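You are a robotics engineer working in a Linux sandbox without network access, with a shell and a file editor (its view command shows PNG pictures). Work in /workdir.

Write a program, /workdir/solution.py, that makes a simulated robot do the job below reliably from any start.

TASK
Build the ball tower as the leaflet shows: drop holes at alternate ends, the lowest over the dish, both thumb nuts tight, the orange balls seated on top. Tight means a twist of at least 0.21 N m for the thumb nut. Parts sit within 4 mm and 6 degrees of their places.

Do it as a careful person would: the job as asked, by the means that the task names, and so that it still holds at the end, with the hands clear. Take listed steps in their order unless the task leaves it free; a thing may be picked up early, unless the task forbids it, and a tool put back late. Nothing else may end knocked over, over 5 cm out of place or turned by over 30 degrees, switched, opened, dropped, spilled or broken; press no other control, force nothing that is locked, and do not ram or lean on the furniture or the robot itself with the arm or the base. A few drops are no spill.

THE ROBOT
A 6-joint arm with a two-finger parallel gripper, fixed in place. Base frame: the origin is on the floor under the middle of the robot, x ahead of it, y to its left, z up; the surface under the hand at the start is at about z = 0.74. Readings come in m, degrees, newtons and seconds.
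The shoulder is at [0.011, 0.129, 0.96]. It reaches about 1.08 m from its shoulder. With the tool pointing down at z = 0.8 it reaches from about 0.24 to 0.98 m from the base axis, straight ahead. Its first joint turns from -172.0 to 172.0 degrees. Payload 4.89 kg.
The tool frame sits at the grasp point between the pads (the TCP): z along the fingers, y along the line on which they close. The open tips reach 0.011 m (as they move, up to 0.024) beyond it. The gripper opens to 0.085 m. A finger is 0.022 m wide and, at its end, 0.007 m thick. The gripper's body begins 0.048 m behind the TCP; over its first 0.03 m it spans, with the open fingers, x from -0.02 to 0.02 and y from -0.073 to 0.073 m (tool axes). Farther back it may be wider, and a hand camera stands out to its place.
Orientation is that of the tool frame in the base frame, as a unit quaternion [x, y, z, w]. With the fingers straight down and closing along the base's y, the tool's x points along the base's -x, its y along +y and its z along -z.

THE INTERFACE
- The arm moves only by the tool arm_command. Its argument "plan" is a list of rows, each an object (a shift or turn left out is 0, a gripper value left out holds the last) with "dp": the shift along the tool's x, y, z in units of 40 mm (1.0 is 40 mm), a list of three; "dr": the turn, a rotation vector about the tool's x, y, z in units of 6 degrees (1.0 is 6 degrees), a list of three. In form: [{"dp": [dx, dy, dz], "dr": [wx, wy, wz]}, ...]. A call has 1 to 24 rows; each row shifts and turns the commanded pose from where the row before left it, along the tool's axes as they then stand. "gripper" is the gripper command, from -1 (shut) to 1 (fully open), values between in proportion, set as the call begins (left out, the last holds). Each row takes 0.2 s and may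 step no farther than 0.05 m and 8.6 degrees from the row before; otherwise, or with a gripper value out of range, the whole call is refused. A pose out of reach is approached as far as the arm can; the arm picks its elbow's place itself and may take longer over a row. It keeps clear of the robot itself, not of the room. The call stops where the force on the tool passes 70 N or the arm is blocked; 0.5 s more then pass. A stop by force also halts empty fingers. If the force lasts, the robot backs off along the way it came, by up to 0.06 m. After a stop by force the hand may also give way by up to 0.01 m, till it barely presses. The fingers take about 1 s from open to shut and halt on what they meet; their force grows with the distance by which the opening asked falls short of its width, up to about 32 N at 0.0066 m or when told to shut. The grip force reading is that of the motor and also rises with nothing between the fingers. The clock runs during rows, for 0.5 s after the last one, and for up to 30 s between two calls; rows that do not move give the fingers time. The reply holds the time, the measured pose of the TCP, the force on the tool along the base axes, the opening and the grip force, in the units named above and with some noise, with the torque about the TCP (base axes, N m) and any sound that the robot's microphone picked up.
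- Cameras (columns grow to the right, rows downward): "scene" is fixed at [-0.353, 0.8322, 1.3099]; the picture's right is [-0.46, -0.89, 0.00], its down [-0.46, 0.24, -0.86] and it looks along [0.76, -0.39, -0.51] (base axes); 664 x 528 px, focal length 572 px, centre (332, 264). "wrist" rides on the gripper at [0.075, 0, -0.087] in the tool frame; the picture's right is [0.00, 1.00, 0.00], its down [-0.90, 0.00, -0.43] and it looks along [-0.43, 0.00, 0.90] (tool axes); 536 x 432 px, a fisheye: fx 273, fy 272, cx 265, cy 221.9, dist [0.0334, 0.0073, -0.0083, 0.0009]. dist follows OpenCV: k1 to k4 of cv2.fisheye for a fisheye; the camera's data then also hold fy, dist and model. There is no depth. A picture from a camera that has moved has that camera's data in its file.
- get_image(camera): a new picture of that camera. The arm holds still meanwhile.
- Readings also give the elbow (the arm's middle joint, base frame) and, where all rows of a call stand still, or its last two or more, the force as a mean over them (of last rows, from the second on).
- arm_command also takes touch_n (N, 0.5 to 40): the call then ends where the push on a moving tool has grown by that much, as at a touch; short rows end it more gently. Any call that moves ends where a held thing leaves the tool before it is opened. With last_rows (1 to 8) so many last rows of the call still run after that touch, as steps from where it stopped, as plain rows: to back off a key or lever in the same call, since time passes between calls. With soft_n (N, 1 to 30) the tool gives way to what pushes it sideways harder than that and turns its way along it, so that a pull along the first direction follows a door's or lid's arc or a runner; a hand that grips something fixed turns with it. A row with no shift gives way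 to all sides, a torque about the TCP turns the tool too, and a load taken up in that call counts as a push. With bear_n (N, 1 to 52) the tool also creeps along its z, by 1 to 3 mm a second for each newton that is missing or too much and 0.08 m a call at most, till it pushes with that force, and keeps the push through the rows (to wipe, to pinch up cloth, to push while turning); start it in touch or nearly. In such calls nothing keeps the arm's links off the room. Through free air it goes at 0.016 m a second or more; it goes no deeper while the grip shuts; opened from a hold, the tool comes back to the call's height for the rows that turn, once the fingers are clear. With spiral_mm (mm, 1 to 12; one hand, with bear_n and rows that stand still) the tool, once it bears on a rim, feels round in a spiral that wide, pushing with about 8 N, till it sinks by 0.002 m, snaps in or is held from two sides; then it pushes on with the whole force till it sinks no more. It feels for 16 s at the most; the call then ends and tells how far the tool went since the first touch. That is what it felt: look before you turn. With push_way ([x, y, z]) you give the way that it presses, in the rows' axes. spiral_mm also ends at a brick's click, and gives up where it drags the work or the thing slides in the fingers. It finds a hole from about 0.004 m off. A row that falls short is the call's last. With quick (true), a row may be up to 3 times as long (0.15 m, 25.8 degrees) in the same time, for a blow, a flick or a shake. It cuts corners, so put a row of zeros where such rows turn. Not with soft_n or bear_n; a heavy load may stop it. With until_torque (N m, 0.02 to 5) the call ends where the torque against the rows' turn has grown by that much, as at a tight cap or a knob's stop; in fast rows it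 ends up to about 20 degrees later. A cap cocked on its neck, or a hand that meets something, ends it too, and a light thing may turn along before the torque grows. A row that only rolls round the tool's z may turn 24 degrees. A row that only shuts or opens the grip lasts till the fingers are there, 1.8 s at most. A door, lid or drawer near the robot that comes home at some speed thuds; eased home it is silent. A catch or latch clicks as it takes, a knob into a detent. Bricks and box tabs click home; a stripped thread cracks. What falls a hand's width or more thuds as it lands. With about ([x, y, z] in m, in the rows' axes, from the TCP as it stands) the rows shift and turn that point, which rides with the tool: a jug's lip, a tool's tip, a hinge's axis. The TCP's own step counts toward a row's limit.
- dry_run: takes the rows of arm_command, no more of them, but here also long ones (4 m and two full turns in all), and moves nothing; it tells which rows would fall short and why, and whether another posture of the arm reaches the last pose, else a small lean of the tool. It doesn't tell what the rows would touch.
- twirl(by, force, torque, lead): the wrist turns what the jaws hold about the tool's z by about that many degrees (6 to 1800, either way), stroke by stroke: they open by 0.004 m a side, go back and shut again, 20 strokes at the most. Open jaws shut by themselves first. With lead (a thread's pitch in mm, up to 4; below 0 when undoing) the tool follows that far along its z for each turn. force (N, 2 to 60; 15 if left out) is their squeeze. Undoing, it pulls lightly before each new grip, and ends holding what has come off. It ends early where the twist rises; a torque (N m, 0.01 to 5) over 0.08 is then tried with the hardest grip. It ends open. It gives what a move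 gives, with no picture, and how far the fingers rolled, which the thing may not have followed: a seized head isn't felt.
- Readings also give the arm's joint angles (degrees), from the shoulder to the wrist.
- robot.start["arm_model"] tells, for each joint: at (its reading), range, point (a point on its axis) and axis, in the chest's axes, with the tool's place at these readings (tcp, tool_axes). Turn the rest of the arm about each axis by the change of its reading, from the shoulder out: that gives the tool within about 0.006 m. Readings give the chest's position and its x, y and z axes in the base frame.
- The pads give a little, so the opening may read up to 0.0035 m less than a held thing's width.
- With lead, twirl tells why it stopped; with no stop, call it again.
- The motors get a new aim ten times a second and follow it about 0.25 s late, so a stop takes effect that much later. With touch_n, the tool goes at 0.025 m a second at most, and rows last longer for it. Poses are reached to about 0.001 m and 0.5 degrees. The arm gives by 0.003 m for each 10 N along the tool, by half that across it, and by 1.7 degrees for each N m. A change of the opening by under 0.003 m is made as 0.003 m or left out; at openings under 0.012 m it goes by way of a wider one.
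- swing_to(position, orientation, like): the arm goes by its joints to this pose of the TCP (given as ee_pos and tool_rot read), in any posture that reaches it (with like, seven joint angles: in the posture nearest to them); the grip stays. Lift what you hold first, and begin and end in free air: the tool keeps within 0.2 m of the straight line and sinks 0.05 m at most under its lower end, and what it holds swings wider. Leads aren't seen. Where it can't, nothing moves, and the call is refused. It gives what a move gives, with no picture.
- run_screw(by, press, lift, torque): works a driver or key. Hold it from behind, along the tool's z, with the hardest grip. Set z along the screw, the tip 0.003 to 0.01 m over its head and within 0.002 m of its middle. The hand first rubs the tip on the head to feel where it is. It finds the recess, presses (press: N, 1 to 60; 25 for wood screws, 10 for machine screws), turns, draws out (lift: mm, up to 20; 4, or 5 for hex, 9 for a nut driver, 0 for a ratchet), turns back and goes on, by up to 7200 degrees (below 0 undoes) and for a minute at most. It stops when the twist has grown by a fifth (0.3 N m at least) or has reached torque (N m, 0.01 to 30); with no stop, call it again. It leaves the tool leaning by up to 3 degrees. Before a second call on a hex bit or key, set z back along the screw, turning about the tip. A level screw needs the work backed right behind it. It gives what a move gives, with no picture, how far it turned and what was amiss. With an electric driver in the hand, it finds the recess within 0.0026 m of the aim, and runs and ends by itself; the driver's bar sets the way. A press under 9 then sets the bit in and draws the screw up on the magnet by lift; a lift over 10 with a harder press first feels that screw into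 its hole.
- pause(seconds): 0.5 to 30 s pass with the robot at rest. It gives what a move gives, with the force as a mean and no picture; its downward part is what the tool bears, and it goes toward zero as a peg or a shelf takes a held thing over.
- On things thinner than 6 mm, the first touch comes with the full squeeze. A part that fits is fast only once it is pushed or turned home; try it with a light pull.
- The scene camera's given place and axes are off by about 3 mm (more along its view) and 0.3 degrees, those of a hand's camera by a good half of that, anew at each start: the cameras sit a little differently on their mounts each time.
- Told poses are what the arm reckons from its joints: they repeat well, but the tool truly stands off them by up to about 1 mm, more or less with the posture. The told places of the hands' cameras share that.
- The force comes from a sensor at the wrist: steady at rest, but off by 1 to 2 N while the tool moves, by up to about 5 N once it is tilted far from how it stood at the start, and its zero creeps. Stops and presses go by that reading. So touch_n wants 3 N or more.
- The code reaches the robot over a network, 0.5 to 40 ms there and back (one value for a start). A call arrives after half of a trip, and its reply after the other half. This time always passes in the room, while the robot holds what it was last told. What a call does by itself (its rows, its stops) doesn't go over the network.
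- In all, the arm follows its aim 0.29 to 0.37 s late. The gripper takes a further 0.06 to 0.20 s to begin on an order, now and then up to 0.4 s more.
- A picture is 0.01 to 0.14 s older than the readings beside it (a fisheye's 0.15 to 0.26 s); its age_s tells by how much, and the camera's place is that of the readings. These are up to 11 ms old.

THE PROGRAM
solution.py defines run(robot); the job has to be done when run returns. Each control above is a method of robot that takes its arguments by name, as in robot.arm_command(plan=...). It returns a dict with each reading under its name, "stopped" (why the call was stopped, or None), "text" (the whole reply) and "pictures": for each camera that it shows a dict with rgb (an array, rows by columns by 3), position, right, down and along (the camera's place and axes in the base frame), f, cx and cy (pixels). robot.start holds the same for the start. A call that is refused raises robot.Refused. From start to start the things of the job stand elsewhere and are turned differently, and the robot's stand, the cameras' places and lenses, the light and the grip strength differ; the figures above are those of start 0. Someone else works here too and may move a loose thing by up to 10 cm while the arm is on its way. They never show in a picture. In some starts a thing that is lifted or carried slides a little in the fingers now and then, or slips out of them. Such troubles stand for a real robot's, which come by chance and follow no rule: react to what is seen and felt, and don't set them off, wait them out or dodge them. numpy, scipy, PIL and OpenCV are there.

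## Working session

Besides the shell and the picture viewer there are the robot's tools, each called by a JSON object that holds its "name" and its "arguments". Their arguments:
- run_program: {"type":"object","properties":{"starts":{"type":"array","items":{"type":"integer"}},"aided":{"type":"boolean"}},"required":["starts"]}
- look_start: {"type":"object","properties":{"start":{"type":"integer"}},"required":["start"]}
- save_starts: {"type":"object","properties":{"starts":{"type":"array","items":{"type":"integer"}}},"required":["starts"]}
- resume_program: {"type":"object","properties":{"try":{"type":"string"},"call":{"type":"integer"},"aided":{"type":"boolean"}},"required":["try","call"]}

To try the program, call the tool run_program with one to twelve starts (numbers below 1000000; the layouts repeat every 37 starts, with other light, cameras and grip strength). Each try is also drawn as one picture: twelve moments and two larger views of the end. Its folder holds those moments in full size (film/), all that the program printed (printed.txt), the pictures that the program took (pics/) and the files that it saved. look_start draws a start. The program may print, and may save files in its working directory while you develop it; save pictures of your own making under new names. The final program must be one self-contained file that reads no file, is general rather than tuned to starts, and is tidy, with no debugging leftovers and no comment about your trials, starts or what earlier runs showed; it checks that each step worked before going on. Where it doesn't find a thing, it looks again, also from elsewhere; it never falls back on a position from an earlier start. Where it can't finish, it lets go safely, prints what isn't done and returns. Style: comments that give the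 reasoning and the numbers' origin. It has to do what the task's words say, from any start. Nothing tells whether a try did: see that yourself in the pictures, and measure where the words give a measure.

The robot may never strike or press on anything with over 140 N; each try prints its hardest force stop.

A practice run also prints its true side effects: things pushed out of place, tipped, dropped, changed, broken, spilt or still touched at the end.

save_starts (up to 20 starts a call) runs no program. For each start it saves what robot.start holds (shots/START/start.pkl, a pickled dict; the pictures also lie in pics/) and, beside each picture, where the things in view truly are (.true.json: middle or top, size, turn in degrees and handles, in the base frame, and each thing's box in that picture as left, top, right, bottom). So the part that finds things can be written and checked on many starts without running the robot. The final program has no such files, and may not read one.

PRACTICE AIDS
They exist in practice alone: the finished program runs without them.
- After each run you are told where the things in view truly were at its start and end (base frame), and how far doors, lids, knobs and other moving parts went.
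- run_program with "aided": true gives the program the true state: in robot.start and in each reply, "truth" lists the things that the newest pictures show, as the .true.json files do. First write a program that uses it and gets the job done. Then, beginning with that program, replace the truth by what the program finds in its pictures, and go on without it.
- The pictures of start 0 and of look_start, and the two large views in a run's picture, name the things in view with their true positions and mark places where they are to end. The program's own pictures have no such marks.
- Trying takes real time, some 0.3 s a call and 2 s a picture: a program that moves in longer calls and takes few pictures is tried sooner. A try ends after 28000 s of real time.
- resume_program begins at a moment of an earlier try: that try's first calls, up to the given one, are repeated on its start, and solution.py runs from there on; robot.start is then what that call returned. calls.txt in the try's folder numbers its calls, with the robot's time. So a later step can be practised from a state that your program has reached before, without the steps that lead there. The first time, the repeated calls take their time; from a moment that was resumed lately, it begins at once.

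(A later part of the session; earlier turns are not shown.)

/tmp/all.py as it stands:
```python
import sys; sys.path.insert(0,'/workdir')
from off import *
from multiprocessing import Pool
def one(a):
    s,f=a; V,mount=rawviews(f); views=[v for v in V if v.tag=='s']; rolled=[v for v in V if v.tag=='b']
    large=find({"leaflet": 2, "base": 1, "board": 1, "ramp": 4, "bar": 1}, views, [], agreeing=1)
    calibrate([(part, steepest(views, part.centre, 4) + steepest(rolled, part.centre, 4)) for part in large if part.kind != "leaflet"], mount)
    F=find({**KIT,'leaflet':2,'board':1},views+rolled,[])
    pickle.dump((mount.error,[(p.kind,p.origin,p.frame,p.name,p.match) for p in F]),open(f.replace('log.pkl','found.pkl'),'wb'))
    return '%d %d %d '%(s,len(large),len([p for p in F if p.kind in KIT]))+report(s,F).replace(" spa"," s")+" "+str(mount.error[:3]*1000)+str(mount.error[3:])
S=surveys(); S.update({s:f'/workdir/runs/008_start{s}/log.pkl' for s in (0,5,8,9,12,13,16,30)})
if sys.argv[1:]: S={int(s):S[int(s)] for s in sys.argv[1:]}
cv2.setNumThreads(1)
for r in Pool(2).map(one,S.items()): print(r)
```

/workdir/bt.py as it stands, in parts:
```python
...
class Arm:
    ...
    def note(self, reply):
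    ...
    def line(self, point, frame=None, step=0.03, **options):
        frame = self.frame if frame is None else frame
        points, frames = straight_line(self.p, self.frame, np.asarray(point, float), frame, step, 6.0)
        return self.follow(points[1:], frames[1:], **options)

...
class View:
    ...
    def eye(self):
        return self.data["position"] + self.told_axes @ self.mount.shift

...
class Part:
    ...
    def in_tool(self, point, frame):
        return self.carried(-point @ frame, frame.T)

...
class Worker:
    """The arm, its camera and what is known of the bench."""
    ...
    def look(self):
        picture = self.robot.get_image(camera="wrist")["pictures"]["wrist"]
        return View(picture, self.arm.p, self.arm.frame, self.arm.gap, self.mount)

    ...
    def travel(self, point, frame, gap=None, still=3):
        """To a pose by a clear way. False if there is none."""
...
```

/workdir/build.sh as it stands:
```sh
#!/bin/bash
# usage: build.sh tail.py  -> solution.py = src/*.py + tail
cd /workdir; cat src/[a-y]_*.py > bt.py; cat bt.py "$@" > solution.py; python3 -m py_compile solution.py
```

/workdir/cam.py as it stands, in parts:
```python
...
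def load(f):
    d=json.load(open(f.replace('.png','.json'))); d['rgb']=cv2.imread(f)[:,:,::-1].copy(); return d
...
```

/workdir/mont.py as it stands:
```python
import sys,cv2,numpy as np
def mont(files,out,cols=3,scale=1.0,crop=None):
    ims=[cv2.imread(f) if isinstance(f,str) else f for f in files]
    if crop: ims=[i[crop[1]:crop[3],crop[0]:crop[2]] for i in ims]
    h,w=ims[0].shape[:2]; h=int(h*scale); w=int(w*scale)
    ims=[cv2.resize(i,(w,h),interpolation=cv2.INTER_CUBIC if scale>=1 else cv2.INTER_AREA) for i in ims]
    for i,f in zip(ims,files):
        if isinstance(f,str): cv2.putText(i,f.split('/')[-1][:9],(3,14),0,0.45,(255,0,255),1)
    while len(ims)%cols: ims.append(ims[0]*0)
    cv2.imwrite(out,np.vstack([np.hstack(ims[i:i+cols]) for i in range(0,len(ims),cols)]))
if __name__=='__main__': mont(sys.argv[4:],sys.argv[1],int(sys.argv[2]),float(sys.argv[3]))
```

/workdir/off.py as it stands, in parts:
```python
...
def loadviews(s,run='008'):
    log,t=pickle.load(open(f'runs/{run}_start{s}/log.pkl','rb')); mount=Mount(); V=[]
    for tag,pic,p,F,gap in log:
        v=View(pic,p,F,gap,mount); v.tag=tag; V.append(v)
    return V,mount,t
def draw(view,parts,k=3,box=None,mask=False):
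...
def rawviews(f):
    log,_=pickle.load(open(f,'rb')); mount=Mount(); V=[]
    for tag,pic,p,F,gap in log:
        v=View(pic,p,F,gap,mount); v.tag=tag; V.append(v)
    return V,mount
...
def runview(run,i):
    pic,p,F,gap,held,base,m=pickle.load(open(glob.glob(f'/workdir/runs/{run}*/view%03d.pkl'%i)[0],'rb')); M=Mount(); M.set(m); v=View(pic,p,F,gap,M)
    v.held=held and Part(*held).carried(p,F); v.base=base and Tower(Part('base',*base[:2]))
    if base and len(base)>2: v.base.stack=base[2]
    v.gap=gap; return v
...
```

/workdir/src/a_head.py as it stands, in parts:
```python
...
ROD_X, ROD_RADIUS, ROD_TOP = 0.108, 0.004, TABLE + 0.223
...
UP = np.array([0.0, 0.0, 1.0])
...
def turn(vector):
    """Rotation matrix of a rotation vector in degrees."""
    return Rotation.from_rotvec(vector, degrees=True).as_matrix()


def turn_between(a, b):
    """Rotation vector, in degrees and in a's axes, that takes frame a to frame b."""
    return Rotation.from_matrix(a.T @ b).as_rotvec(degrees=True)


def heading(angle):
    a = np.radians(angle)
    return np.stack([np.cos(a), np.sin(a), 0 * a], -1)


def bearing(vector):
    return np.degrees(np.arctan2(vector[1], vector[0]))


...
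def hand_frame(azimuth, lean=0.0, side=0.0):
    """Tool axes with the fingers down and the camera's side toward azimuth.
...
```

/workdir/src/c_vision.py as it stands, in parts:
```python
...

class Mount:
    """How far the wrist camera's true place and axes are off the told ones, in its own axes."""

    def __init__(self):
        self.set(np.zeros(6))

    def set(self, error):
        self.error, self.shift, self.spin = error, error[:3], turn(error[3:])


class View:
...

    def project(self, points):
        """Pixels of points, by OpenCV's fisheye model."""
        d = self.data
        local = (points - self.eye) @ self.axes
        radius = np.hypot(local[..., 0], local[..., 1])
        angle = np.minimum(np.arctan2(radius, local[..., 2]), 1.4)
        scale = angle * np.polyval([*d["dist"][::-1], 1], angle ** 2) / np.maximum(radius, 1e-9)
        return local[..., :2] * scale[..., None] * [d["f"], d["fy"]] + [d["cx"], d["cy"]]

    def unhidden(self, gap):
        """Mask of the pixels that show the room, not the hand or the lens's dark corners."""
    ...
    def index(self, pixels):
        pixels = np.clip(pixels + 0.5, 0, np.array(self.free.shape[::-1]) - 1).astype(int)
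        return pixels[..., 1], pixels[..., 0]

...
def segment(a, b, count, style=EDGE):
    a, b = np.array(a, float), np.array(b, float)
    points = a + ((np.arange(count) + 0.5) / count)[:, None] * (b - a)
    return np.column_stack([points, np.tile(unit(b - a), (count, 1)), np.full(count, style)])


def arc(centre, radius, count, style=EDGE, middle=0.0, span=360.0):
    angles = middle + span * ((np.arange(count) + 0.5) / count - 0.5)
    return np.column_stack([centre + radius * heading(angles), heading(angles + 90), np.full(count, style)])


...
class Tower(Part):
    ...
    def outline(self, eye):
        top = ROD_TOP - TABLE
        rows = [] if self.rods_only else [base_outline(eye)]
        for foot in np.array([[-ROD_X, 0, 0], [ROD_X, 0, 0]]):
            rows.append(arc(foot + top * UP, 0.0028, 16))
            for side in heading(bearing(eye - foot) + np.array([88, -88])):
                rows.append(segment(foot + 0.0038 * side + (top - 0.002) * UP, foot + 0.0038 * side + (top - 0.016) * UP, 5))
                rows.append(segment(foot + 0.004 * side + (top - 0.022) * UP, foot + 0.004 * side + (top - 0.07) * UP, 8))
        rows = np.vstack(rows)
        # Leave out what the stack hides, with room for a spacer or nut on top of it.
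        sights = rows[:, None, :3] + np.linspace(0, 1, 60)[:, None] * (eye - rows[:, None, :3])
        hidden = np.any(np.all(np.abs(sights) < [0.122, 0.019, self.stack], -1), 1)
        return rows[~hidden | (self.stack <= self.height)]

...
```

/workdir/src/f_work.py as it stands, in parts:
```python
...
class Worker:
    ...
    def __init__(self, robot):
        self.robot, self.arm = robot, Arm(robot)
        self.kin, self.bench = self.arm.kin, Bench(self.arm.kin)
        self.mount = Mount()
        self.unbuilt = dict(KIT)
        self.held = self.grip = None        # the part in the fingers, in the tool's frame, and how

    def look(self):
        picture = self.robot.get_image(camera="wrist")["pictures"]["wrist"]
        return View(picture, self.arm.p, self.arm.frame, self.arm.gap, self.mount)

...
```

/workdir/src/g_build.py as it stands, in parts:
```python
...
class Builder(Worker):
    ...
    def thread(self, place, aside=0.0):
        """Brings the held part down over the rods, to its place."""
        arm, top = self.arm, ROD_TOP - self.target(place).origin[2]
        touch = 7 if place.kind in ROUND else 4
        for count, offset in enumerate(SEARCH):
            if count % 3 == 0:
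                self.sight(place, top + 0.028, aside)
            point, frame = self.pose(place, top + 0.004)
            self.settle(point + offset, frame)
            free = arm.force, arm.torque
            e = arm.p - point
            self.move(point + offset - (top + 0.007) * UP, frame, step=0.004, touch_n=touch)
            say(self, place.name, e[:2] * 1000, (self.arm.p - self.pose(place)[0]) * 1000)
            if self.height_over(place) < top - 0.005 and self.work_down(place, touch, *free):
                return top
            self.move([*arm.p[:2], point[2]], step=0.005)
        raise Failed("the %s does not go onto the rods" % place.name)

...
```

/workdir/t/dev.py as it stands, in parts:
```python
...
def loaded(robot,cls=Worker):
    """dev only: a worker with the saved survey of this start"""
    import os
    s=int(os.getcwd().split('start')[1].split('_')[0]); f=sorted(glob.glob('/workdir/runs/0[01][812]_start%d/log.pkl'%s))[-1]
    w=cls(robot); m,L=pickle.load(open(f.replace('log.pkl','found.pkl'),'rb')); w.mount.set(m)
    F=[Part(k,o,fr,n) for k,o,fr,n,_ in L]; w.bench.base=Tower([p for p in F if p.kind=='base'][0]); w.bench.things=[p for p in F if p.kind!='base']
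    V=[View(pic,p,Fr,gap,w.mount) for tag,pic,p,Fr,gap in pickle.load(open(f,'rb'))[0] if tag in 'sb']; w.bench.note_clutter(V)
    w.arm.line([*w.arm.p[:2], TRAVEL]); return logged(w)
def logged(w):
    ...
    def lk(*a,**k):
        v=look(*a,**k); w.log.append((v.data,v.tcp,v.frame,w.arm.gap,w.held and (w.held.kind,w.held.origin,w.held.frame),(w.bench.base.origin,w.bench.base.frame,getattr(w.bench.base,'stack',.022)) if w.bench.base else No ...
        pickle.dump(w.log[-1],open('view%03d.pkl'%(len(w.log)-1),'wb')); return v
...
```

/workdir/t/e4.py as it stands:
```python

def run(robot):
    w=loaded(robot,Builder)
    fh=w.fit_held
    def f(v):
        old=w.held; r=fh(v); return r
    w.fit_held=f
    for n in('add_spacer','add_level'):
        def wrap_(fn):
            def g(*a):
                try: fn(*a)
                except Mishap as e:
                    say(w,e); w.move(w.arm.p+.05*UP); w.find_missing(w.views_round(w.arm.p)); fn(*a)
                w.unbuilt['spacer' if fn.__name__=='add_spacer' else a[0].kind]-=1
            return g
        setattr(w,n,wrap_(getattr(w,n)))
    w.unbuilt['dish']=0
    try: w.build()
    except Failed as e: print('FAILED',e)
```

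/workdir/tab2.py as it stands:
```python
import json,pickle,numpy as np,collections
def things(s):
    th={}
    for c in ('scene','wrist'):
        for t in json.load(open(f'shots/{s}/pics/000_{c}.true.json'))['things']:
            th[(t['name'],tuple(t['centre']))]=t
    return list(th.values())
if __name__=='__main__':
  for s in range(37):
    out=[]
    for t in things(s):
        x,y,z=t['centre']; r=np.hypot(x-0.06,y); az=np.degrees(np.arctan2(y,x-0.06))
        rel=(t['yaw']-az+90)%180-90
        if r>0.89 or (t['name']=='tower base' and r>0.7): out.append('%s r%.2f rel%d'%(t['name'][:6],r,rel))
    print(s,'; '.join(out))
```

View /workdir/v/a.png

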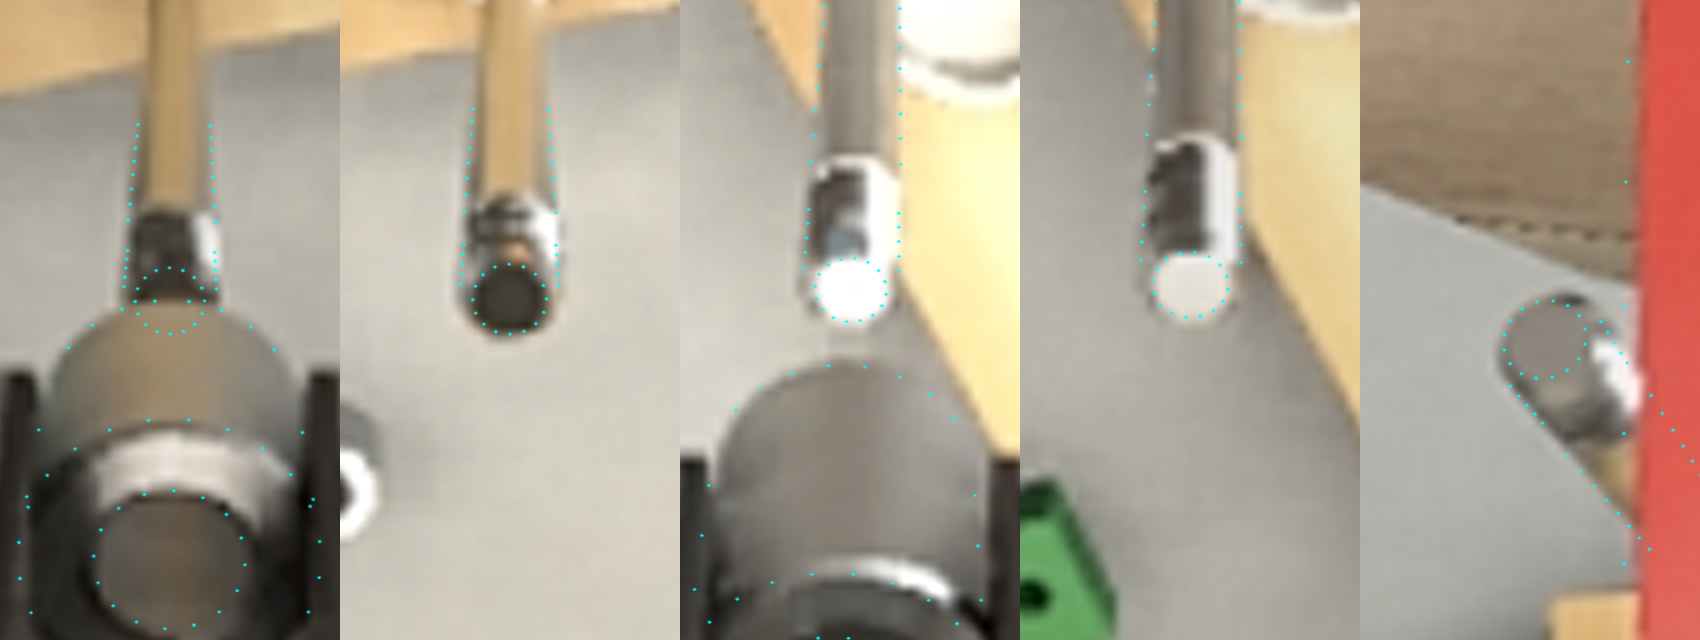

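```bash
cd /workdir && python3 - <<'E'
p='src/c_vision.py'; s=open(p).read()
a=s.index("            rows.append(arc(foot + top * UP, 0.0028, 16))"); b=s.index("        rows = np.vstack(rows)\n        # Leave out")
s=s[:a]+'''            rows.append(arc(foot + top * UP, ROD_RADIUS - 0.001, 16))       # inside the tip's chamfer
            for side in foot + ROD_RADIUS * heading(bearing(eye - foot) + np.array([88, -88])):
                rows.append(segment(side + (top - 0.002) * UP, side + (top - 0.06) * UP, 12))
'''+s[b:]
open(p,'w').write(s)
E
sed -i 's/top + 0.028, aside/top + 0.034, aside/' src/g_build.py; ./build.sh t/dev.py t/e4.py
```

```text
(no output)
```

{"name": "run_program", "arguments": {"starts": [39], "aided": true}}

```text
start 39: the program ran to its end; ended at 759 s after 455 calls; force stops 0; side effects: tower bar is still touched; picture: runs/020_start39/film.png
truly, at the start (base frame, m): tower base middle [0.369, 0.372, 0.851], turned -123.0 degrees; catch dish middle [0.307, 0.831, 0.748], turned 79.0 degrees; metal spacer middle [0.224, 0.467, 0.752], turned -144.0 degrees; metal spacer middle [0.521, 0.509, 0.752], turned -179.0 degrees; red tower ramp middle [0.716, 0.264, 0.747], turned -47.0 degrees; metal spacer middle [0.468, 0.645, 0.752], turned -132.0 degrees; metal spacer middle [0.592, 0.44, 0.752], turned 78.0 degrees; yellow tower ramp middle [0.793, 0.445, 0.747], turned 133.0 degrees; metal spacer middle [0.285, 0.616, 0.76], turned 119.0 degrees; metal spacer middle [0.158, 0.699, 0.752], turned -131.0 degrees; green tower ramp middle [0.578, 0.279, 0.747], turned 141.0 degrees; metal spacer middle [0.353, 0.493, 0.752], turned 37.0 degrees; metal spacer middle [0.119, 0.8, 0.752], turned 25.0 degrees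; blue tower ramp middle [0.751, 0.368, 0.747], turned 132.0 degrees; top bar middle [0.678, 0.568, 0.754], turned 38.0 degrees; orange ball middle [0.245, 0.523, 0.749], turned -13.0 degrees
truly, at the end (base frame, m): tower base middle [0.369, 0.372, 0.851], turned -123.0 degrees; catch dish middle [0.331, 0.315, 0.769], turned 170.0 degrees; metal spacer middle [0.428, 0.462, 0.773], turned -156.0 degrees; metal spacer middle [0.31, 0.282, 0.812], turned -148.0 degrees; red tower ramp middle [0.369, 0.372, 0.792], turned -123.0 degrees; metal spacer middle [0.428, 0.463, 0.89], turned -127.0 degrees; metal spacer middle [0.428, 0.462, 0.851], turned 101.0 degrees; yellow tower ramp middle [0.369, 0.372, 0.831], turned 57.0 degrees; metal spacer middle [0.428, 0.462, 0.812], turned 81.0 degrees; metal spacer middle [0.309, 0.282, 0.851], turned -99.0 degrees; green tower ramp middle [0.369, 0.372, 0.87], turned -123.0 degrees; metal spacer middle [0.31, 0.282, 0.773], turned -6.0 degrees; metal spacer middle [0.31, 0.282, 0.89], turned -35.0 degrees; blue tower ramp middle [0.369, 0.372, 0.909], turned 57.0 degrees; top bar middle [-0.191, 0.78, 1.04], turned 108.0 degrees; orange ball middle [0.245, 0.523, 0.749], turned -13.0 degrees
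p 0.034 
354 spacer [-0.19 -0.31] [ 0.61 -0.11 -2.68] p [0.4285, 0.4629, 0.9347] F [ 0.1 -0.5  1. ] gap 0.018 
389 spacer [-0.12 -0.17] [ 0.58 -0.07 -2.54] p [0.3105, 0.2818, 0.9343] F [0.8 0.  0.1] gap 0.0168 
428 green [-0.02  0.2 ] [-0.02  0.4  82.21] p [0.3694, 0.3734, 0.9697] F [-0.69 -0.49  0.82] gap 0.034 
433   again [-0.42  0.37 -0.  ] 0.0 [0.6 0.  0. ] [ 0.38 -0.09 82.79] p [0.37, 0.373, 0.9698] F [-0.68 -0.74  0.65] gap 0.034 
438   again [-0.38  0.43 -0.  ] -0.02 [-0.44  0.41  0.  ] [ 0.64 -0.08 82.66] p [0.3701, 0.3731, 0.9694] F [ 0.38 -0.21 -0.04] gap 0.034 
443   again [-0.25  0.16 -0.  ] 0.0 [ 0.04 -0.6   0.  ] [ 0.34  0.39 83.06] p [0.37, 0.3734, 0.9698] F [-0.19 -0.2   1.74] gap 0.034 
448   again [-0.57  0.27 -0.  ] 0.0 [0.38 0.47 0.  ] [ 0.25  0.63 82.84] p [0.37, 0.3736, 0.9694] F [-0.26  0.17  0.94] gap 0.034 
453   again [-0.41 -0.27 -0.  ] 0.0 [-0.59 -0.08  0.  ] [ 0.56  0.26 82.86] p [0.3703, 0.3734, 0.9693] F [ 0.08 -0.72  0.5 ] gap 0.034 
458   again [-0.39 -0.12 -0.  ] 0.01 [ 0.49 -0.34  0.  ] [ 0.44  0.11 82.72] p [0.3702, 0.3732, 0.9692] F [ 0.12 -0.74  0.53] gap 0.034 
463   again [-0.12  0.4  -0.  ] 0.01 [-0.12  0.59  0.  ] [ 0.31  0.16 82.05] p [0.3701, 0.3734, 0.9687] F [ 0.18 -0.17  0.03] gap 0.034 
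468   again [-0.3   0.34 -0.  ] 0.01 [-0.31 -0.51  0.  ] [ 0.36 -0.06 81.89] p [0.3701, 0.3734, 0.9686] F [ 0.12 -0.38  0.45] gap 0.034 
478   again [ 0.07  0.81 -0.  ] 0.0 [ 0.05  0.63 -0.  ] [ 0.24  0.26 -0.45] p [0.3699, 0.3738, 0.8859] F [-0.19 -0.21  0.64] gap 0.034 
511 spacer [0.25 0.01] [ 0.45  0.61 -2.54] p [0.4293, 0.4641, 0.9342] F [ 0.4 -0.5  0.5] gap 0.018 
553 spacer [ 0.09 -0.64] [-0.01  0.56 -3.52] p [0.3076, 0.2816, 0.9346] F [ 0.4 -0.1 -0.2] gap 0.0168 
594 blue [ 0.77 -0.12] [ 0.17  0.28 42.98] p [0.3698, 0.3722, 0.9702] F [-0.09 -0.05  0.62] gap 0.034 
599   again [ 0.38 -0.03 -0.  ] -0.01 [0.6 0.  0. ] [ 0.38 -0.18 43.27] p [0.3701, 0.372, 0.9704] F [-1.51  0.77  0.92] gap 0.034 
606   again [-1.96  0.79 -0.  ] -0.01 [-0.79  0.32 -0.  ] [-0.01  0.17  4.42] p [0.3697, 0.3721, 0.9312] F [ 0.01 -0.31 -1.05] gap 0.034 
611   again [-0.95 -0.08 -0.  ] -0.03 [-0.66 -0.06 -0.  ] [-0.69  0.48  3.78] p [0.369, 0.3723, 0.9304] F [ 1.32  2.36 -0.33] gap 0.034 
616   again [ 1.35  2.95 -0.  ] -0.03 [ 0.43  0.95 -0.  ] [ 0.13  1.44 -0.41] p [0.3698, 0.3736, 0.9264] F [ 0.45 -0.42  1.  ] gap 0.034 
647 the base is not where it was p [0.3931, 0.3572, 1.0308] F [ 0.24 -0.35 -0.26] gap 0.0356 
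FAILED no bar is to be seen
```

```bash
cd /workdir && sed 's/ p \[.*//' runs/020_start39/printed.txt | head -30; python3 - <<'E'
from off import *
n=len(glob.glob('runs/020_start39/view*')); ims=[]
for i in range(n):
    v=runview('020',i)
    if v.held and v.held.kind=='bar' and len(ims)<2: ims.append(draw(v,[v.held,v.base],k=2)[:,250:820]); print(i)
    if len(ims)==2: break
u=runview('020',i-3); ims.append(draw(u,[u.base],k=2)[:,250:820])
mont(ims,'v/a.png',3,1)
E
```

```text
41 dish -1.361181257774624
81 spacer [0.67 0.36] [ 0.67 -0.54 -2.28]
112 spacer [ 0.12 -0.03] [ 0.02  0.47 -2.16]
153 red [-0.41  0.01] [ -0.31  -0.19 160.55]
159   again [-0.09 -0.03  0.  ] -0.04 [0.6 0.  0. ] [ -0.03  -0.06 152.39]
171   again [-0.2  -0.13  0.  ] 0.0 [-0.44  0.41  0.  ] [-1.41  0.07 27.54]
176   again [ 2.34 -1.66 -0.  ] -0.08 [ 0.8  -0.57 -0.  ] [-1.39 -0.63 25.04]
183   again [-0.66 -0.14 -0.  ] 0.01 [0.38 0.47 0.  ] [-0.51  0.42 -0.23]
216 spacer [ 0.27 -0.25] [ 0.37 -0.45 -2.45]
248 spacer [-0.14  0.16] [-0.24 -0.04 -3.32]
289 yellow [-0.4  -0.09] [ -0.1    0.21 120.64]
294   again [-0.34  0.18 -0.  ] 0.02 [0.6 0.  0. ] [  0.94   0.29 119.59]
299   again [-0.77  0.   -0.  ] 0.01 [-0.44  0.41  0.  ] [ -0.45   0.2  120.75]
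304   again [-0.51  0.01  0.  ] 0.02 [ 0.04 -0.6   0.  ] [ -0.16   0.23 120.84]
309   again [-0.11 -0.3   0.  ] 0.03 [0.38 0.47 0.  ] [  0.76   0.35 112.61]
321   again [-0.31  0.4  -0.  ] 0.0 [-0.59 -0.08  0.  ] [ 1.22  0.75 -1.11]
354 spacer [-0.19 -0.31] [ 0.61 -0.11 -2.68]
389 spacer [-0.12 -0.17] [ 0.58 -0.07 -2.54]
428 green [-0.02  0.2 ] [-0.02  0.4  82.21]
433   again [-0.42  0.37 -0.  ] 0.0 [0.6 0.  0. ] [ 0.38 -0.09 82.79]
438   again [-0.38  0.43 -0.  ] -0.02 [-0.44  0.41  0.  ] [ 0.64 -0.08 82.66]
443   again [-0.25  0.16 -0.  ] 0.0 [ 0.04 -0.6   0.  ] [ 0.34  0.39 83.06]
448   again [-0.57  0.27 -0.  ] 0.0 [0.38 0.47 0.  ] [ 0.25  0.63 82.84]
453   again [-0.41 -0.27 -0.  ] 0.0 [-0.59 -0.08  0.  ] [ 0.56  0.26 82.86]
458   again [-0.39 -0.12 -0.  ] 0.01 [ 0.49 -0.34  0.  ] [ 0.44  0.11 82.72]
463   again [-0.12  0.4  -0.  ] 0.01 [-0.12  0.59  0.  ] [ 0.31  0.16 82.05]
468   again [-0.3   0.34 -0.  ] 0.01 [-0.31 -0.51  0.  ] [ 0.36 -0.06 81.89]
478   again [ 0.07  0.81 -0.  ] 0.0 [ 0.05  0.63 -0.  ] [ 0.24  0.26 -0.45]
511 spacer [0.25 0.01] [ 0.45  0.61 -2.54]
553 spacer [ 0.09 -0.64] [-0.01  0.56 -3.52]
75
76
```

View /workdir/v/a.png

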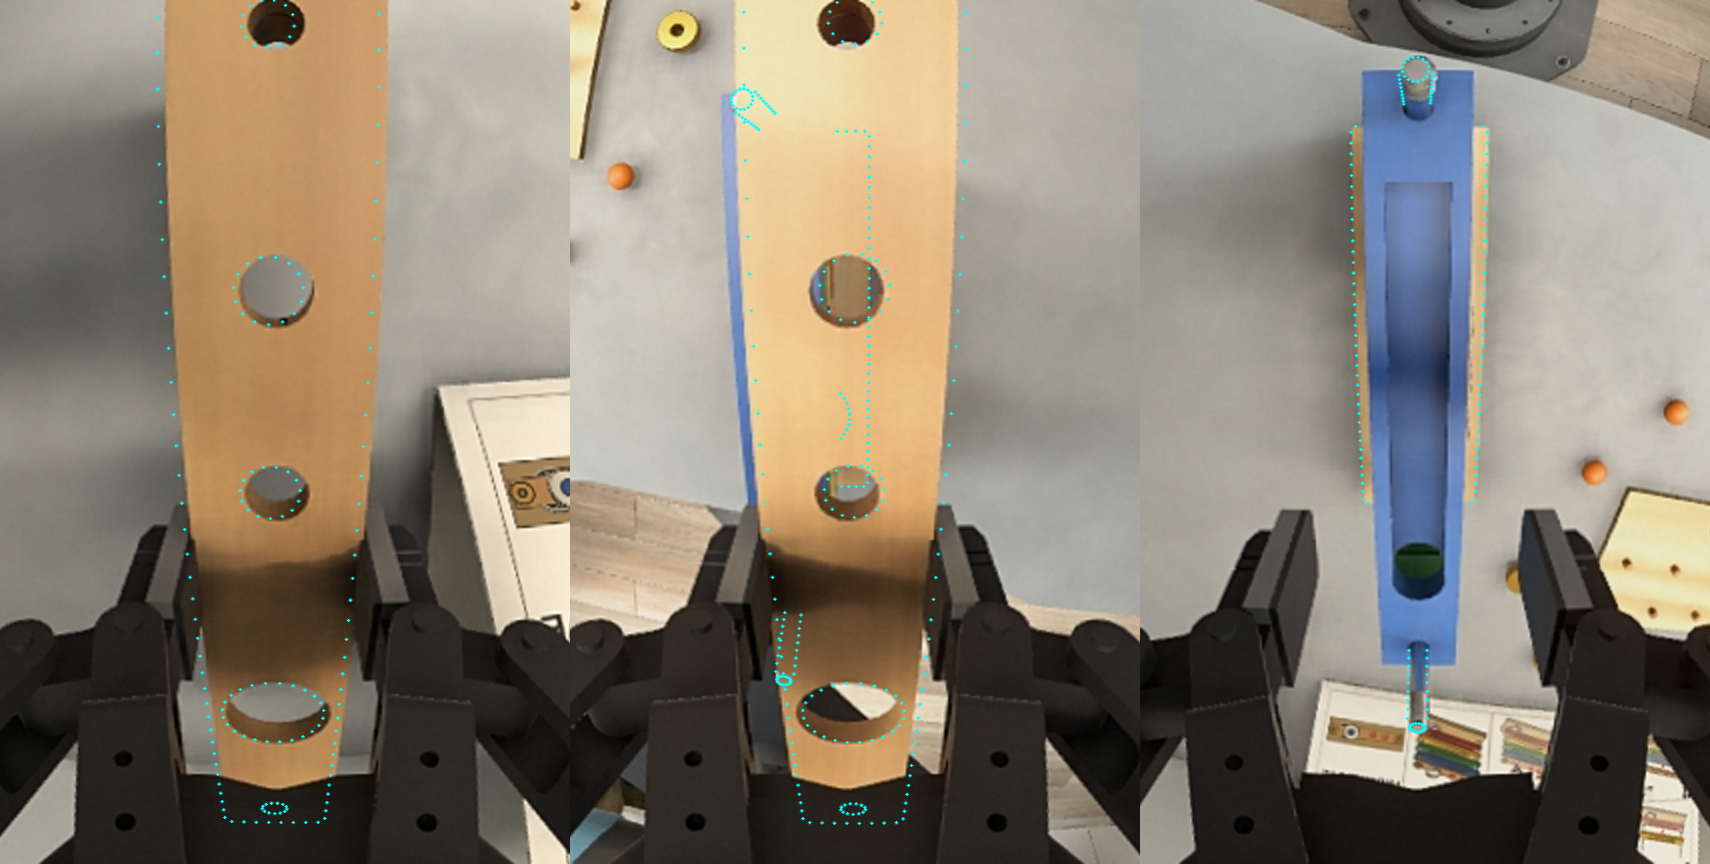

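```bash
cd /workdir && python3 - <<'E'
from off import *
for i in list(range(0,16))+[74,75,76,77]:
    v=runview('020',i); h=v.held and v.held.in_tool(v.tcp,v.frame)
    print(i,(v.data['position']-v.tcp)@v.frame*1000,turn_between(v.frame@np.array([[0,-.9,-.43],[1,0,0],[0,-.43,.9]]),v.told_axes),h and (h.kind,h.origin*1000),v.data.get('age_s'))
E
```

```text
0 [ 75.84   0.29 -86.07] [-0.05  0.07  0.07] None 0.259
1 [ 75.53   0.36 -86.35] [-0.04  0.1   0.07] ('dish', array([-1.98,  0.  , 26.25])) 0.253
2 [ 74.69   0.62 -86.65] [-0.01 -0.02 -0.05] ('dish', array([-2.65,  0.87, 26.82])) 0.252
3 [ 74.57   0.71 -86.75] [0.01 0.05 0.04] None 0.257
4 [ 74.86   0.72 -86.7 ] [ 0.09  0.03 -0.02] None 0.244
5 [ 74.88   0.66 -86.69] [ 0.06 -0.02 -0.01] ('spacer', array([-3.98, -0.  , 38.2 ])) 0.238
6 [ 75.18   0.51 -86.52] [ 0.03  0.07 -0.03] ('spacer', array([-4.73,  1.08, 38.35])) 0.232
7 [ 75.21   0.74 -86.75] [-0.06  0.02 -0.03] None 0.238
8 [ 75.51   0.63 -86.3 ] [-0.05  0.02 -0.06] None 0.248
9 [ 75.33   0.58 -86.73] [-0.05  0.03  0.07] ('spacer', array([ 0.88,  0.  , 35.79])) 0.251
10 [ 75.7    0.87 -86.69] [0.02 0.02 0.12] ('spacer', array([-0.58,  1.09, 35.79])) 0.245
11 [ 75.27   0.39 -86.47] [0.06 0.11 0.04] None 0.252
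12 [ 74.16   0.44 -86.84] [ 0.05 -0.08  0.02] None 0.239
13 [ 74.21   0.26 -86.53] [-0.   -0.08 -0.03] ('ramp', array([-0.78, -0.  , 25.06])) 0.229
14 [ 75.46   0.6  -86.48] [-0.07 -0.02  0.06] ('ramp', array([-0.53,  0.64, 24.84])) 0.238
15 [ 75.41   0.69 -86.43] [-0.06  0.06  0.03] ('ramp', array([ 0.66,  1.06, 24.79])) 0.252
74 [ 75.56   0.9  -86.55] [-0.    0.04 -0.02] None 0.24
75 [ 75.6    0.52 -86.4 ] [ 0.01  0.06 -0.01] ('bar', array([ 0.13, -0.  , 34.29])) 0.242
76 [ 74.72  -0.87 -86.64] [0.14 0.   0.06] ('bar', array([-0.07,  1.33, 33.79])) 0.249
77 [ 75.36   0.23 -86.67] [-0.04  0.07 -0.1 ] ('bar', array([-0.46, -0.03, 33.2 ])) 0.261
```

```bash
cd /workdir && python3 - <<'E'
from off import *
import json
n=len(glob.glob('runs/020_start39/view*'))
D=[pickle.load(open('runs/020_start39/view%03d.pkl'%i,'rb')) for i in range(n)]
P=np.array([d[1] for d in D]); F=np.array([d[2] for d in D]); C=np.array([d[0]['position'] for d in D])
L=np.einsum('ni,nij->nj',C-P,F)*1000; print('mean',L.mean(0),'std',L.std(0))
A=np.concatenate([F,np.tile(np.eye(3),(n,1,1))],2).reshape(-1,6); y=((C-P)*1000).ravel(); x=np.linalg.lstsq(A,y,rcond=None)[0]; print(x,(A@x-y).reshape(-1,3).std(0))
az=np.array([bearing(f[:,0]) for f in F]); pa=np.array([bearing(p-[.06,0,0]) for p in P])
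for i in range(0,n,3): print(i,round(az[i]),round(pa[i]),P[i],L[i]-L.mean(0), F[i]@(L[i]-L.mean(0)))
print(D[0][0].keys(), D[0][0]['position'].tolist())
E
```

```text
mean [ 75.24   0.59 -86.63] std [0.4  0.28 0.19]
[ 75.05  -0.03 -87.34  -0.74   0.22  -0.71] [0.18 0.18 0.18]
0 -165 73 [0.31 0.83 0.83] [ 0.61 -0.3   0.56] [-0.61 -0.47 -0.42]
3 -75 49 [0.33 0.32 1.01] [-0.67  0.12 -0.12] [-0.29  0.62 -0.01]
6 -135 51 [0.43 0.47 1.04] [-0.05 -0.08  0.12] [ 0.07 -0.04 -0.13]
9 -135 59 [0.35 0.49 0.84] [ 0.09 -0.01 -0.1 ] [-0.06 -0.07  0.1 ]
12 -47 22 [0.72 0.27 0.83] [-1.08 -0.14 -0.21] [-0.64  0.89  0.09]
15 -123 50 [0.37 0.38 0.98] [0.17 0.1  0.21] [-0.19 -0.11 -0.19]
18 -123 50 [0.37 0.37 0.84] [-0.26  0.23 -0.22] [-0.04  0.35  0.21]
21 -120 70 [0.28 0.62 0.84] [0.14 0.47 0.17] [-0.48  0.11 -0.17]
24 -180 48 [0.52 0.51 0.84] [ 0.67 -0.43 -0.25] [-0.64 -0.43  0.33]
27 -150 48 [0.31 0.28 1.02] [ 0.13 -0.11  0.49] [-0.12 -0.19 -0.47]
30 -123 54 [0.34 0.39 1.02] [-0.04  0.27 -0.1 ] [-0.2   0.19  0.09]
33 -123 50 [0.37 0.37 0.97] [-0.28 -0.08  0.08] [ 0.22  0.18 -0.09]
36 -123 50 [0.37 0.37 1.01] [ 0.3  -0.02  0.08] [-0.14 -0.26 -0.1 ]
39 -135 52 [0.43 0.46 1.03] [0.14 0.02 0.03] [-0.11 -0.09 -0.03]
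42 -165 82 [0.16 0.7  0.84] [ 0.64 -0.29 -0.28] [-0.54 -0.44  0.28]
45 141 28 [0.58 0.28 0.83] [ 0.48 -0.71 -0.17] [-0.82 -0.25  0.17]
48 -123 50 [0.37 0.37 0.97] [ 0.19  0.18 -0.26] [-0.26 -0.06  0.25]
51 -123 50 [0.37 0.37 0.97] [-0.13  0.29 -0.1 ] [-0.17  0.28  0.09]
54 -123 50 [0.37 0.37 0.97] [-0.09  0.16  0.2 ] [-0.09  0.16 -0.2 ]
57 -123 50 [0.37 0.37 1.  ] [ 0.28  0.16 -0.09] [-0.29 -0.14  0.1 ]
60 -135 52 [0.43 0.46 1.03] [ 0.31 -0.4   0.18] [ 0.07 -0.5  -0.18]
63 -105 86 [0.12 0.8  0.84] [0.29 0.29 0.24] [-0.35 -0.21 -0.24]
66 -48 28 [0.75 0.37 0.82] [-1.19 -0.22 -0.26] [-0.64  1.02  0.27]
69 -123 50 [0.37 0.37 0.97] [ 0.09  0.04 -0.16] [-0.08 -0.05  0.16]
72 -123 50 [0.37 0.37 0.93] [0.06 0.24 0.1 ] [-0.24  0.08 -0.1 ]
75 -142 43 [0.68 0.57 0.83] [ 0.37 -0.07  0.23] [-0.24 -0.28 -0.23]
78 -133 47 [0.32 0.28 1.06] [0.16 0.46 0.27] [-0.44  0.2  -0.27]
81 -147 33 [0.52 0.3  1.06] [ 0.35 -0.3  -0.08] [-0.13 -0.44  0.08]
84 -93 87 [0.09 0.55 1.06] [-0.32 -0.04  0.02] [ 0.06  0.32 -0.02]
87 -91 89 [0.08 0.8  1.06] [-0.54  0.21 -0.15] [-0.2   0.54  0.15]
90 -130 50 [0.58 0.61 1.06] [0.09 0.1  0.17] [-0.13 -0.01 -0.17]
93 -177 3 [0.46 0.02 1.06] [ 0.45 -0.79 -0.12] [-0.41 -0.81  0.12]
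96 -117 63 [0.24 0.36 1.06] [-0.17  0.43  0.21] [-0.31  0.34 -0.22]
99 -88 93 [0.04 0.4  1.06] [-0.34 -0.28  0.12] [ 0.27  0.35 -0.12]
102 -87 93 [0.03 0.64 1.06] [-0.48  0.22  0.23] [-0.24  0.47 -0.23]
105 -123 57 [0.41 0.54 1.06] [-0.    0.36 -0.26] [-0.31  0.2   0.26]
108 -159 21 [0.66 0.23 1.06] [0.44 0.02 0.03] [-0.42 -0.14 -0.03]
111 -152 28 [0.79 0.38 1.06] [ 0.31 -0.03 -0.08] [-0.26 -0.17  0.08]
114 -122 58 [0.5  0.69 1.06] [0.03 0.09 0.1 ] [-0.09  0.02 -0.1 ]
117 -92 88 [0.09 0.82 1.06] [-0.11 -0.17  0.13] [ 0.18  0.1  -0.13]
dict_keys(['position', 'right', 'down', 'along', 'f', 'cx', 'cy', 'fy', 'dist', 'model', 'age_s', 'rgb']) [0.255, 0.8196, 0.9253]
```

```bash
cd /workdir
python3 - <<'E'
p='src/c_vision.py'; s=open(p).read()
a=s.index("class Mount:"); b=s.index("    def project(self, points):")
s=s[:a]+'''def camera_axes(picture):
    return np.column_stack([picture["right"], picture["down"], picture["along"]])


class Mount:
    """How the wrist camera sits in the tool's frame: as told, and how far that is off."""

    def __init__(self, picture, tcp, frame):
        self.told_place, self.told_axes = (picture["position"] - tcp) @ frame, frame.T @ camera_axes(picture)
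        self.set(np.zeros(6))

    def set(self, error):
        self.error = error
        self.place, self.axes = self.told_place + self.told_axes @ error[:3], self.told_axes @ turn(error[3:])


class View:
    """A wrist picture. The camera is placed by the TCP's reading, so that what it sees and where
    the hand goes share the same errors; only its axes are told more finely than the tool's."""

    def __init__(self, picture, tcp, gap, mount):
        self.data, self.mount = picture, mount
        self.tcp, self.frame = tcp, camera_axes(picture) @ mount.told_axes.T
        self.image = cv2.GaussianBlur(picture["rgb"].astype(np.float32), (0, 0), 0.6)
        self.free = self.unhidden(gap)
        # The share of each pixel's surroundings that is burnt out to white.
        self.glare = cv2.blur(np.float32(self.image.min(2) > 244), (25, 25))

    @property
    def eye(self):
        return self.tcp + self.frame @ self.mount.place

    @property
    def axes(self):
        return self.frame @ self.mount.axes

'''+s[b:]
open(p,'w').write(s)
p='src/f_work.py'; s=open(p).read()
s=s.replace("self.mount = Mount()",'self.mount = Mount(robot.start["pictures"]["wrist"], self.arm.p, self.arm.frame)').replace("View(picture, self.arm.p, self.arm.frame, self.arm.gap, self.mount)","View(picture, self.arm.p, self.arm.gap, self.mount)")
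open(p,'w').write(s)
p='off.py'; s=open(p).read()
s=s.replace("log,_=pickle.load(open(f,'rb')); mount=Mount(); V=[]","log,_=pickle.load(open(f,'rb')); mount=Mount(log[0][1],log[0][2],log[0][3]); V=[]").replace("View(pic,p,F,gap,mount)","View(pic,p,gap,mount)")
s=s.replace("M=Mount(); M.set(m); v=View(pic,p,F,gap,M)","M=Mount.__new__(Mount); M.told_place,M.told_axes=m[1:]; M.set(m[0]); v=View(pic,p,gap,M)")
open(p,'w').write(s)
p='t/dev.py'; s=open(p).read()
s=s.replace("w.mount.set(m)\n","L0=pickle.load(open(f,'rb'))[0]; w.mount=Mount(*L0[0][1:4]); w.mount.set(m)\n").replace("View(pic,p,Fr,gap,w.mount) for tag,pic,p,Fr,gap in pickle.load(open(f,'rb'))[0]","View(pic,p,gap,w.mount) for tag,pic,p,Fr,gap in L0").replace("else None,w.mount.error))","else None,(w.mount.error,w.mount.told_place,w.mount.told_axes)))")
open(p,'w').write(s)
E
./build.sh t/dev.py t/e4.py; export OMP_NUM_THREADS=1; python3 /tmp/all.py | cut -c1-165
```

```text
38 7 20 lea91 bas91 boa93 yel91 blu89 red89 gre80 bar88 fun65 dis82 nut88 nut87 bal?90 bal89 s91 s90 s90 s86 s86 s86 s85 s85 [3.38 2.92 2.03][ 0.05 -0.18 -0.06]
39 8 20 lea92 bas89 boa94 red93 yel93 blu90 gre87 bar93 fun74 dis82 nut91 nut88 bal90 bal?89 s91 s89 s88 s87 s86 s86 s86 s84 [ 0.99 -0.69 -1.49][ 0.09 -0.02  0.04]
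40 8 20 lea76 bas86 boa91 yel93 red88 blu87 gre85 bar85 fun71 dis82 nut83 nut82 bal?84 bal84 s88 s88 s85 s84 s83 s82 s81 s79 [ 0.6   1.45 -1.6 ][ 0.06  0.05 -0.03]
41 8 20 lea89 bas89 boa93 red91 yel89 gre89 blu86 bar92 fun84 dis86 nut88 nut88 bal?90 bal90 s89 s89 s89 s89 s88 s87 s87 s85 [ 1.89 -0.04 -3.03][ 0.   -0.03  0.11]
43 7 20 lea92 bas91 boa90 yel90 blu83 gre81 red79 bar81 fun72 dis81 nut87 nut87 bal84 bal?80 s85 s84 s82 s81 s80 s80 s79 s78 [ 2.91  0.89 -3.66][-0.24 -0.1   0.16]
44 9 20 lea90 lea86 bas90 boa90 red91 blu89 gre88 yel86 bar82 fun72 dis83 nut86 nut82 bal87 bal?87 s82 s78 s78 s78 s76 s75 s74 sL100 [-0.5   0.5   2.14][-0.09 -0.01 
47 7 19 lea80 bas79 boa59 blu92 red88 yel84 gre78 bar87 fun85 dis69 nut87 nut86 bal84 bal?83 s75 s69 s68 s67 s67 s64 s63 [ 1.57  1.06 -4.17][-0.09 -0.09  0.07]
48 8 20 lea91 bas91 boa94 yel84 red82 blu81 gre79 bar76 fun65 dis77 nut85 nut83 bal87 bal?78 s80 s77 s76 s75 s75 s74 s74 sL67 [ 1.24  1.48 -2.58][ 0.02 -0.1  -0.03]
52 9 20 lea85 bas88 boa92 red90 yel88 blu85 gre78 bar76 fun76 dis83 nut87 nut82 bal89 bal?86 s87 s83 s82 s80 s80 s80 s76 s74 [ 0.21 -1.7  -0.98][0.03 0.04 0.09]
57 8 20 lea92 lea80 bas91 boa91 red91 blu89 yel89 gre83 bar87 fun71 dis84 nut85 nut79 bal?81 bal79 s84 s84 s83 s83 s80 s80 s79 s78 [ 0.74  2.68 -0.01][-0.12 -0.01  0
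58 6 20 lea92 bas90 boa94 yel93 red92 blu91 gre85 bar92 fun76 dis81 nut88 nut88 bal?91 bal90 s90 s89 s87 s87 s87 s87 s87 s84 [ 1.61  0.85 -3.33][-0.12 -0.02 -0.05]
59 7 20 lea91 bas89 boa88 red90 blu90 yel89 gre86 bar89 fun62 dis79 nut84 nut84 bal89 bal?85 s88 s87 s87 s86 s82 s82 s79 s78 [-0.06  1.93 -1.18][-0.14  0.06  0.11]
60 8 20 lea92 bas92 boa94 blu92 yel91 red89 gre84 bar83 fun67 dis80 nut86 nut85 bal89 bal?88 s88 s87 s85 s85 s84 s81 s79 s78 [-0.74  1.49 -4.61][0.02 0.11 0.05]
61 8 20 lea92 bas90 boa92 yel93 red91 blu90 gre79 bar93 fun75 dis81 nut89 nut88 bal90 bal?89 s91 s91 s90 s90 s90 s89 s89 s89 [ 1.72  1.68 -0.91][-0.13  0.11 -0.11]
0 8 20 lea91 bas88 boa91 red88 yel85 blu84 gre74 bar77 fun72 dis83 nut85 nut81 bal?87 bal86 s83 s83 s82 s82 s82 s81 s78 sL84 [-0.2   0.61  3.76][-0.09  0.11 -0.16]
5 8 20 lea93 lea86 bas91 boa89 red93 blu91 yel91 gre82 bar89 fun74 dis83 nut90 nut88 bal90 bal?90 s91 s88 s88 s87 s87 s86 s83 sL68 [ 1.47  0.75 -0.89][-0.07  0.03  0
8 8 20 lea82 bas89 boa93 blu88 yel85 red84 gre82 bar83 fun83 dis84 nut86 nut80 bal?90 bal90 s88 s87 s87 s86 s84 s83 s82 sL89 [ 1.5  -0.22  0.47][ 0.09  0.13 -0.15]
9 4 20 lea92 bas90 boa93 yel94 blu90 gre88 red83 bar94 fun70 dis80 nut91 nut86 bal?91 bal87 s91 s90 s90 s90 s89 s89 s88 sL94 [ 2.32 -1.57 -3.07][-0.01 -0.02 -0.08]
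12 7 20 lea91 lea88 bas91 boa90 yel91 red91 blu91 gre86 bar89 fun81 dis82 nut92 nut89 bal?90 bal89 s90 s89 s89 s88 s86 s86 s84 s84 [ 0.8  -2.02 -3.56][0.09 0.15 0.13
13 8 20 lea86 bas89 boa93 yel94 blu88 gre87 red86 bar94 fun70 dis73 nut86 nut85 bal91 bal?89 s91 s89 s89 s86 s84 s84 s82 s71 [-0.31  3.59  4.08][-0.24  0.03 -0.12]
16 7 20 lea93 bas89 boa94 yel93 red93 blu87 gre82 bar91 fun77 dis82 nut93 nut90 bal?86 bal81 s88 s88 s88 s87 s87 s86 s85 sL99 [ 2.41 -0.96 -4.86][-0.02  0.1  -0.09]
30 9 20 lea91 lea90 bas91 boa92 red95 blu93 gre88 yel84 bar89 fun75 dis84 nut90 nut90 bal?90 bal87 s88 s87 s86 s85 s85 s85 s85 s82 [ 0.04  0.61 -4.03][ 0.05 -0.03 -0
```

```bash
cd /workdir && cat > t/e6.py <<'E'

def run(robot):
    np.set_printoptions(precision=2,suppress=True,linewidth=200)
    w=Worker(robot); arm=w.arm; rng=np.random.default_rng(0)
    P=np.array([.45,.25,1.03]); F=hand_frame(150,-6); w.travel(P,F)
    def err(p,f): return np.r_[(arm.p-p)*1000,turn_between(f,w.look().frame)]
    E=[]
    for i in range(10):
        s=[.0003,.003][i%2]; p=P+rng.normal(0,s,3); f=F@turn(rng.normal(0,s*400,3)); t=arm.reply['time_s']
        arm.note(robot.swing_to(position=list(p),orientation=list(Rotation.from_matrix(f).as_quat()),like=arm.reply['joint angles'])); e=err(p,f); dt=arm.reply['time_s']-t
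        print(e,'%.1f'%dt,end=' | ')
        if i>5:
            rows=[{'dp':list(f.T@(-UP)*.0075/.04)}]*20; arm.note(robot.arm_command(plan=rows,touch_n=7)); print(err(p-.15*UP,f),end=''); arm.line(P,F)
        print()
E
./build.sh t/e6.py
```

```text
(no output)
```

{"name": "run_program", "arguments": {"starts": [1], "aided": true}}

```text
start 1: the program ran to its end; ended at 46 s after 33 calls; force stops 0; side effects: none; picture: runs/021_start1/film.png
truly, at the start (base frame, m): tower base middle [0.695, 0.389, 0.851], turned -148.0 degrees; catch dish middle [0.453, 0.737, 0.748], turned 134.0 degrees; metal spacer middle [0.449, 0.6, 0.76], turned 21.0 degrees; metal spacer middle [0.372, 0.759, 0.752], turned 134.0 degrees; red tower ramp middle [0.817, 0.214, 0.747], turned -49.0 degrees; metal spacer middle [0.346, 0.409, 0.752], turned -63.0 degrees; metal spacer middle [0.601, 0.514, 0.752], turned -35.0 degrees; yellow tower ramp middle [0.924, 0.3, 0.747], turned -44.0 degrees; metal spacer middle [0.529, 0.71, 0.752], turned 100.0 degrees; metal spacer middle [0.314, 0.497, 0.752], turned 18.0 degrees; green tower ramp middle [0.667, 0.054, 0.747], turned 174.0 degrees; metal spacer middle [0.604, 0.459, 0.752], turned -125.0 degrees; metal spacer middle [0.564, 0.417, 0.752], turned -32.0 degrees; blue tower ramp middle [0.868, 0.271, 0.747], turned 131.0 degrees; top bar middle [0.977, 0.467, 0.754], turned -5.0 degrees; orange ball middle [0.2, 0.603, 0.749], turned -144.0 degrees
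truly, at the end (base frame, m): tower base middle [0.695, 0.389, 0.851], turned -148.0 degrees; catch dish middle [0.453, 0.737, 0.748], turned 134.0 degrees; metal spacer middle [0.449, 0.6, 0.76], turned 21.0 degrees; metal spacer middle [0.372, 0.759, 0.752], turned 134.0 degrees; red tower ramp middle [0.817, 0.214, 0.747], turned -49.0 degrees; metal spacer middle [0.346, 0.409, 0.752], turned -63.0 degrees; metal spacer middle [0.601, 0.514, 0.752], turned -35.0 degrees; yellow tower ramp middle [0.924, 0.3, 0.747], turned -44.0 degrees; metal spacer middle [0.529, 0.71, 0.752], turned 100.0 degrees; metal spacer middle [0.314, 0.497, 0.752], turned 18.0 degrees; green tower ramp middle [0.667, 0.054, 0.747], turned 174.0 degrees; metal spacer middle [0.604, 0.459, 0.752], turned -125.0 degrees; metal spacer middle [0.564, 0.417, 0.752], turned -32.0 degrees; blue tower ramp middle [0.868, 0.271, 0.747], turned 131.0 degrees; top bar middle [0.977, 0.467, 0.754], turned -5.0 degrees; orange ball middle [0.2, 0.603, 0.749], turned -144.0 degrees
[-0.04  0.04  0.31 -0.11  0.01  0.06] 0.8 | 
[-0.31 -0.34  0.41  0.29  0.18 -0.06] 1.0 | 
[-0.    0.37 -0.23 -0.16 -0.11  0.14] 1.0 | 
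[ 0.07  0.07 -0.21  0.31 -0.04 -0.08] 0.9 | 
[ 0.23 -0.23  0.02 -0.05 -0.13  0.07] 1.0 | 
[ 0.23 -0.17  0.28  0.13 -0.11 -0.2 ] 0.9 | 
[ 0.1   0.24 -0.44  0.08 -0.14 -0.02] 0.9 | [ 0.4  -0.56 -0.84  0.12 -0.11 -0.01]
[-0.34  0.06 -0.49 -0.01 -0.02 -0.13] 0.9 | [-0.04  0.16  0.91  0.01 -0.03 -0.15]
[-0.14 -0.29 -0.21  0.18  0.01  0.08] 0.9 | [ 0.26 -0.19 -0.81  0.18  0.03  0.08]
[-0.33  0.11 -0.49  0.17 -0.06  0.07] 0.9 | [ 0.07  0.51 -0.39  0.18 -0.08  0.1 ]
```

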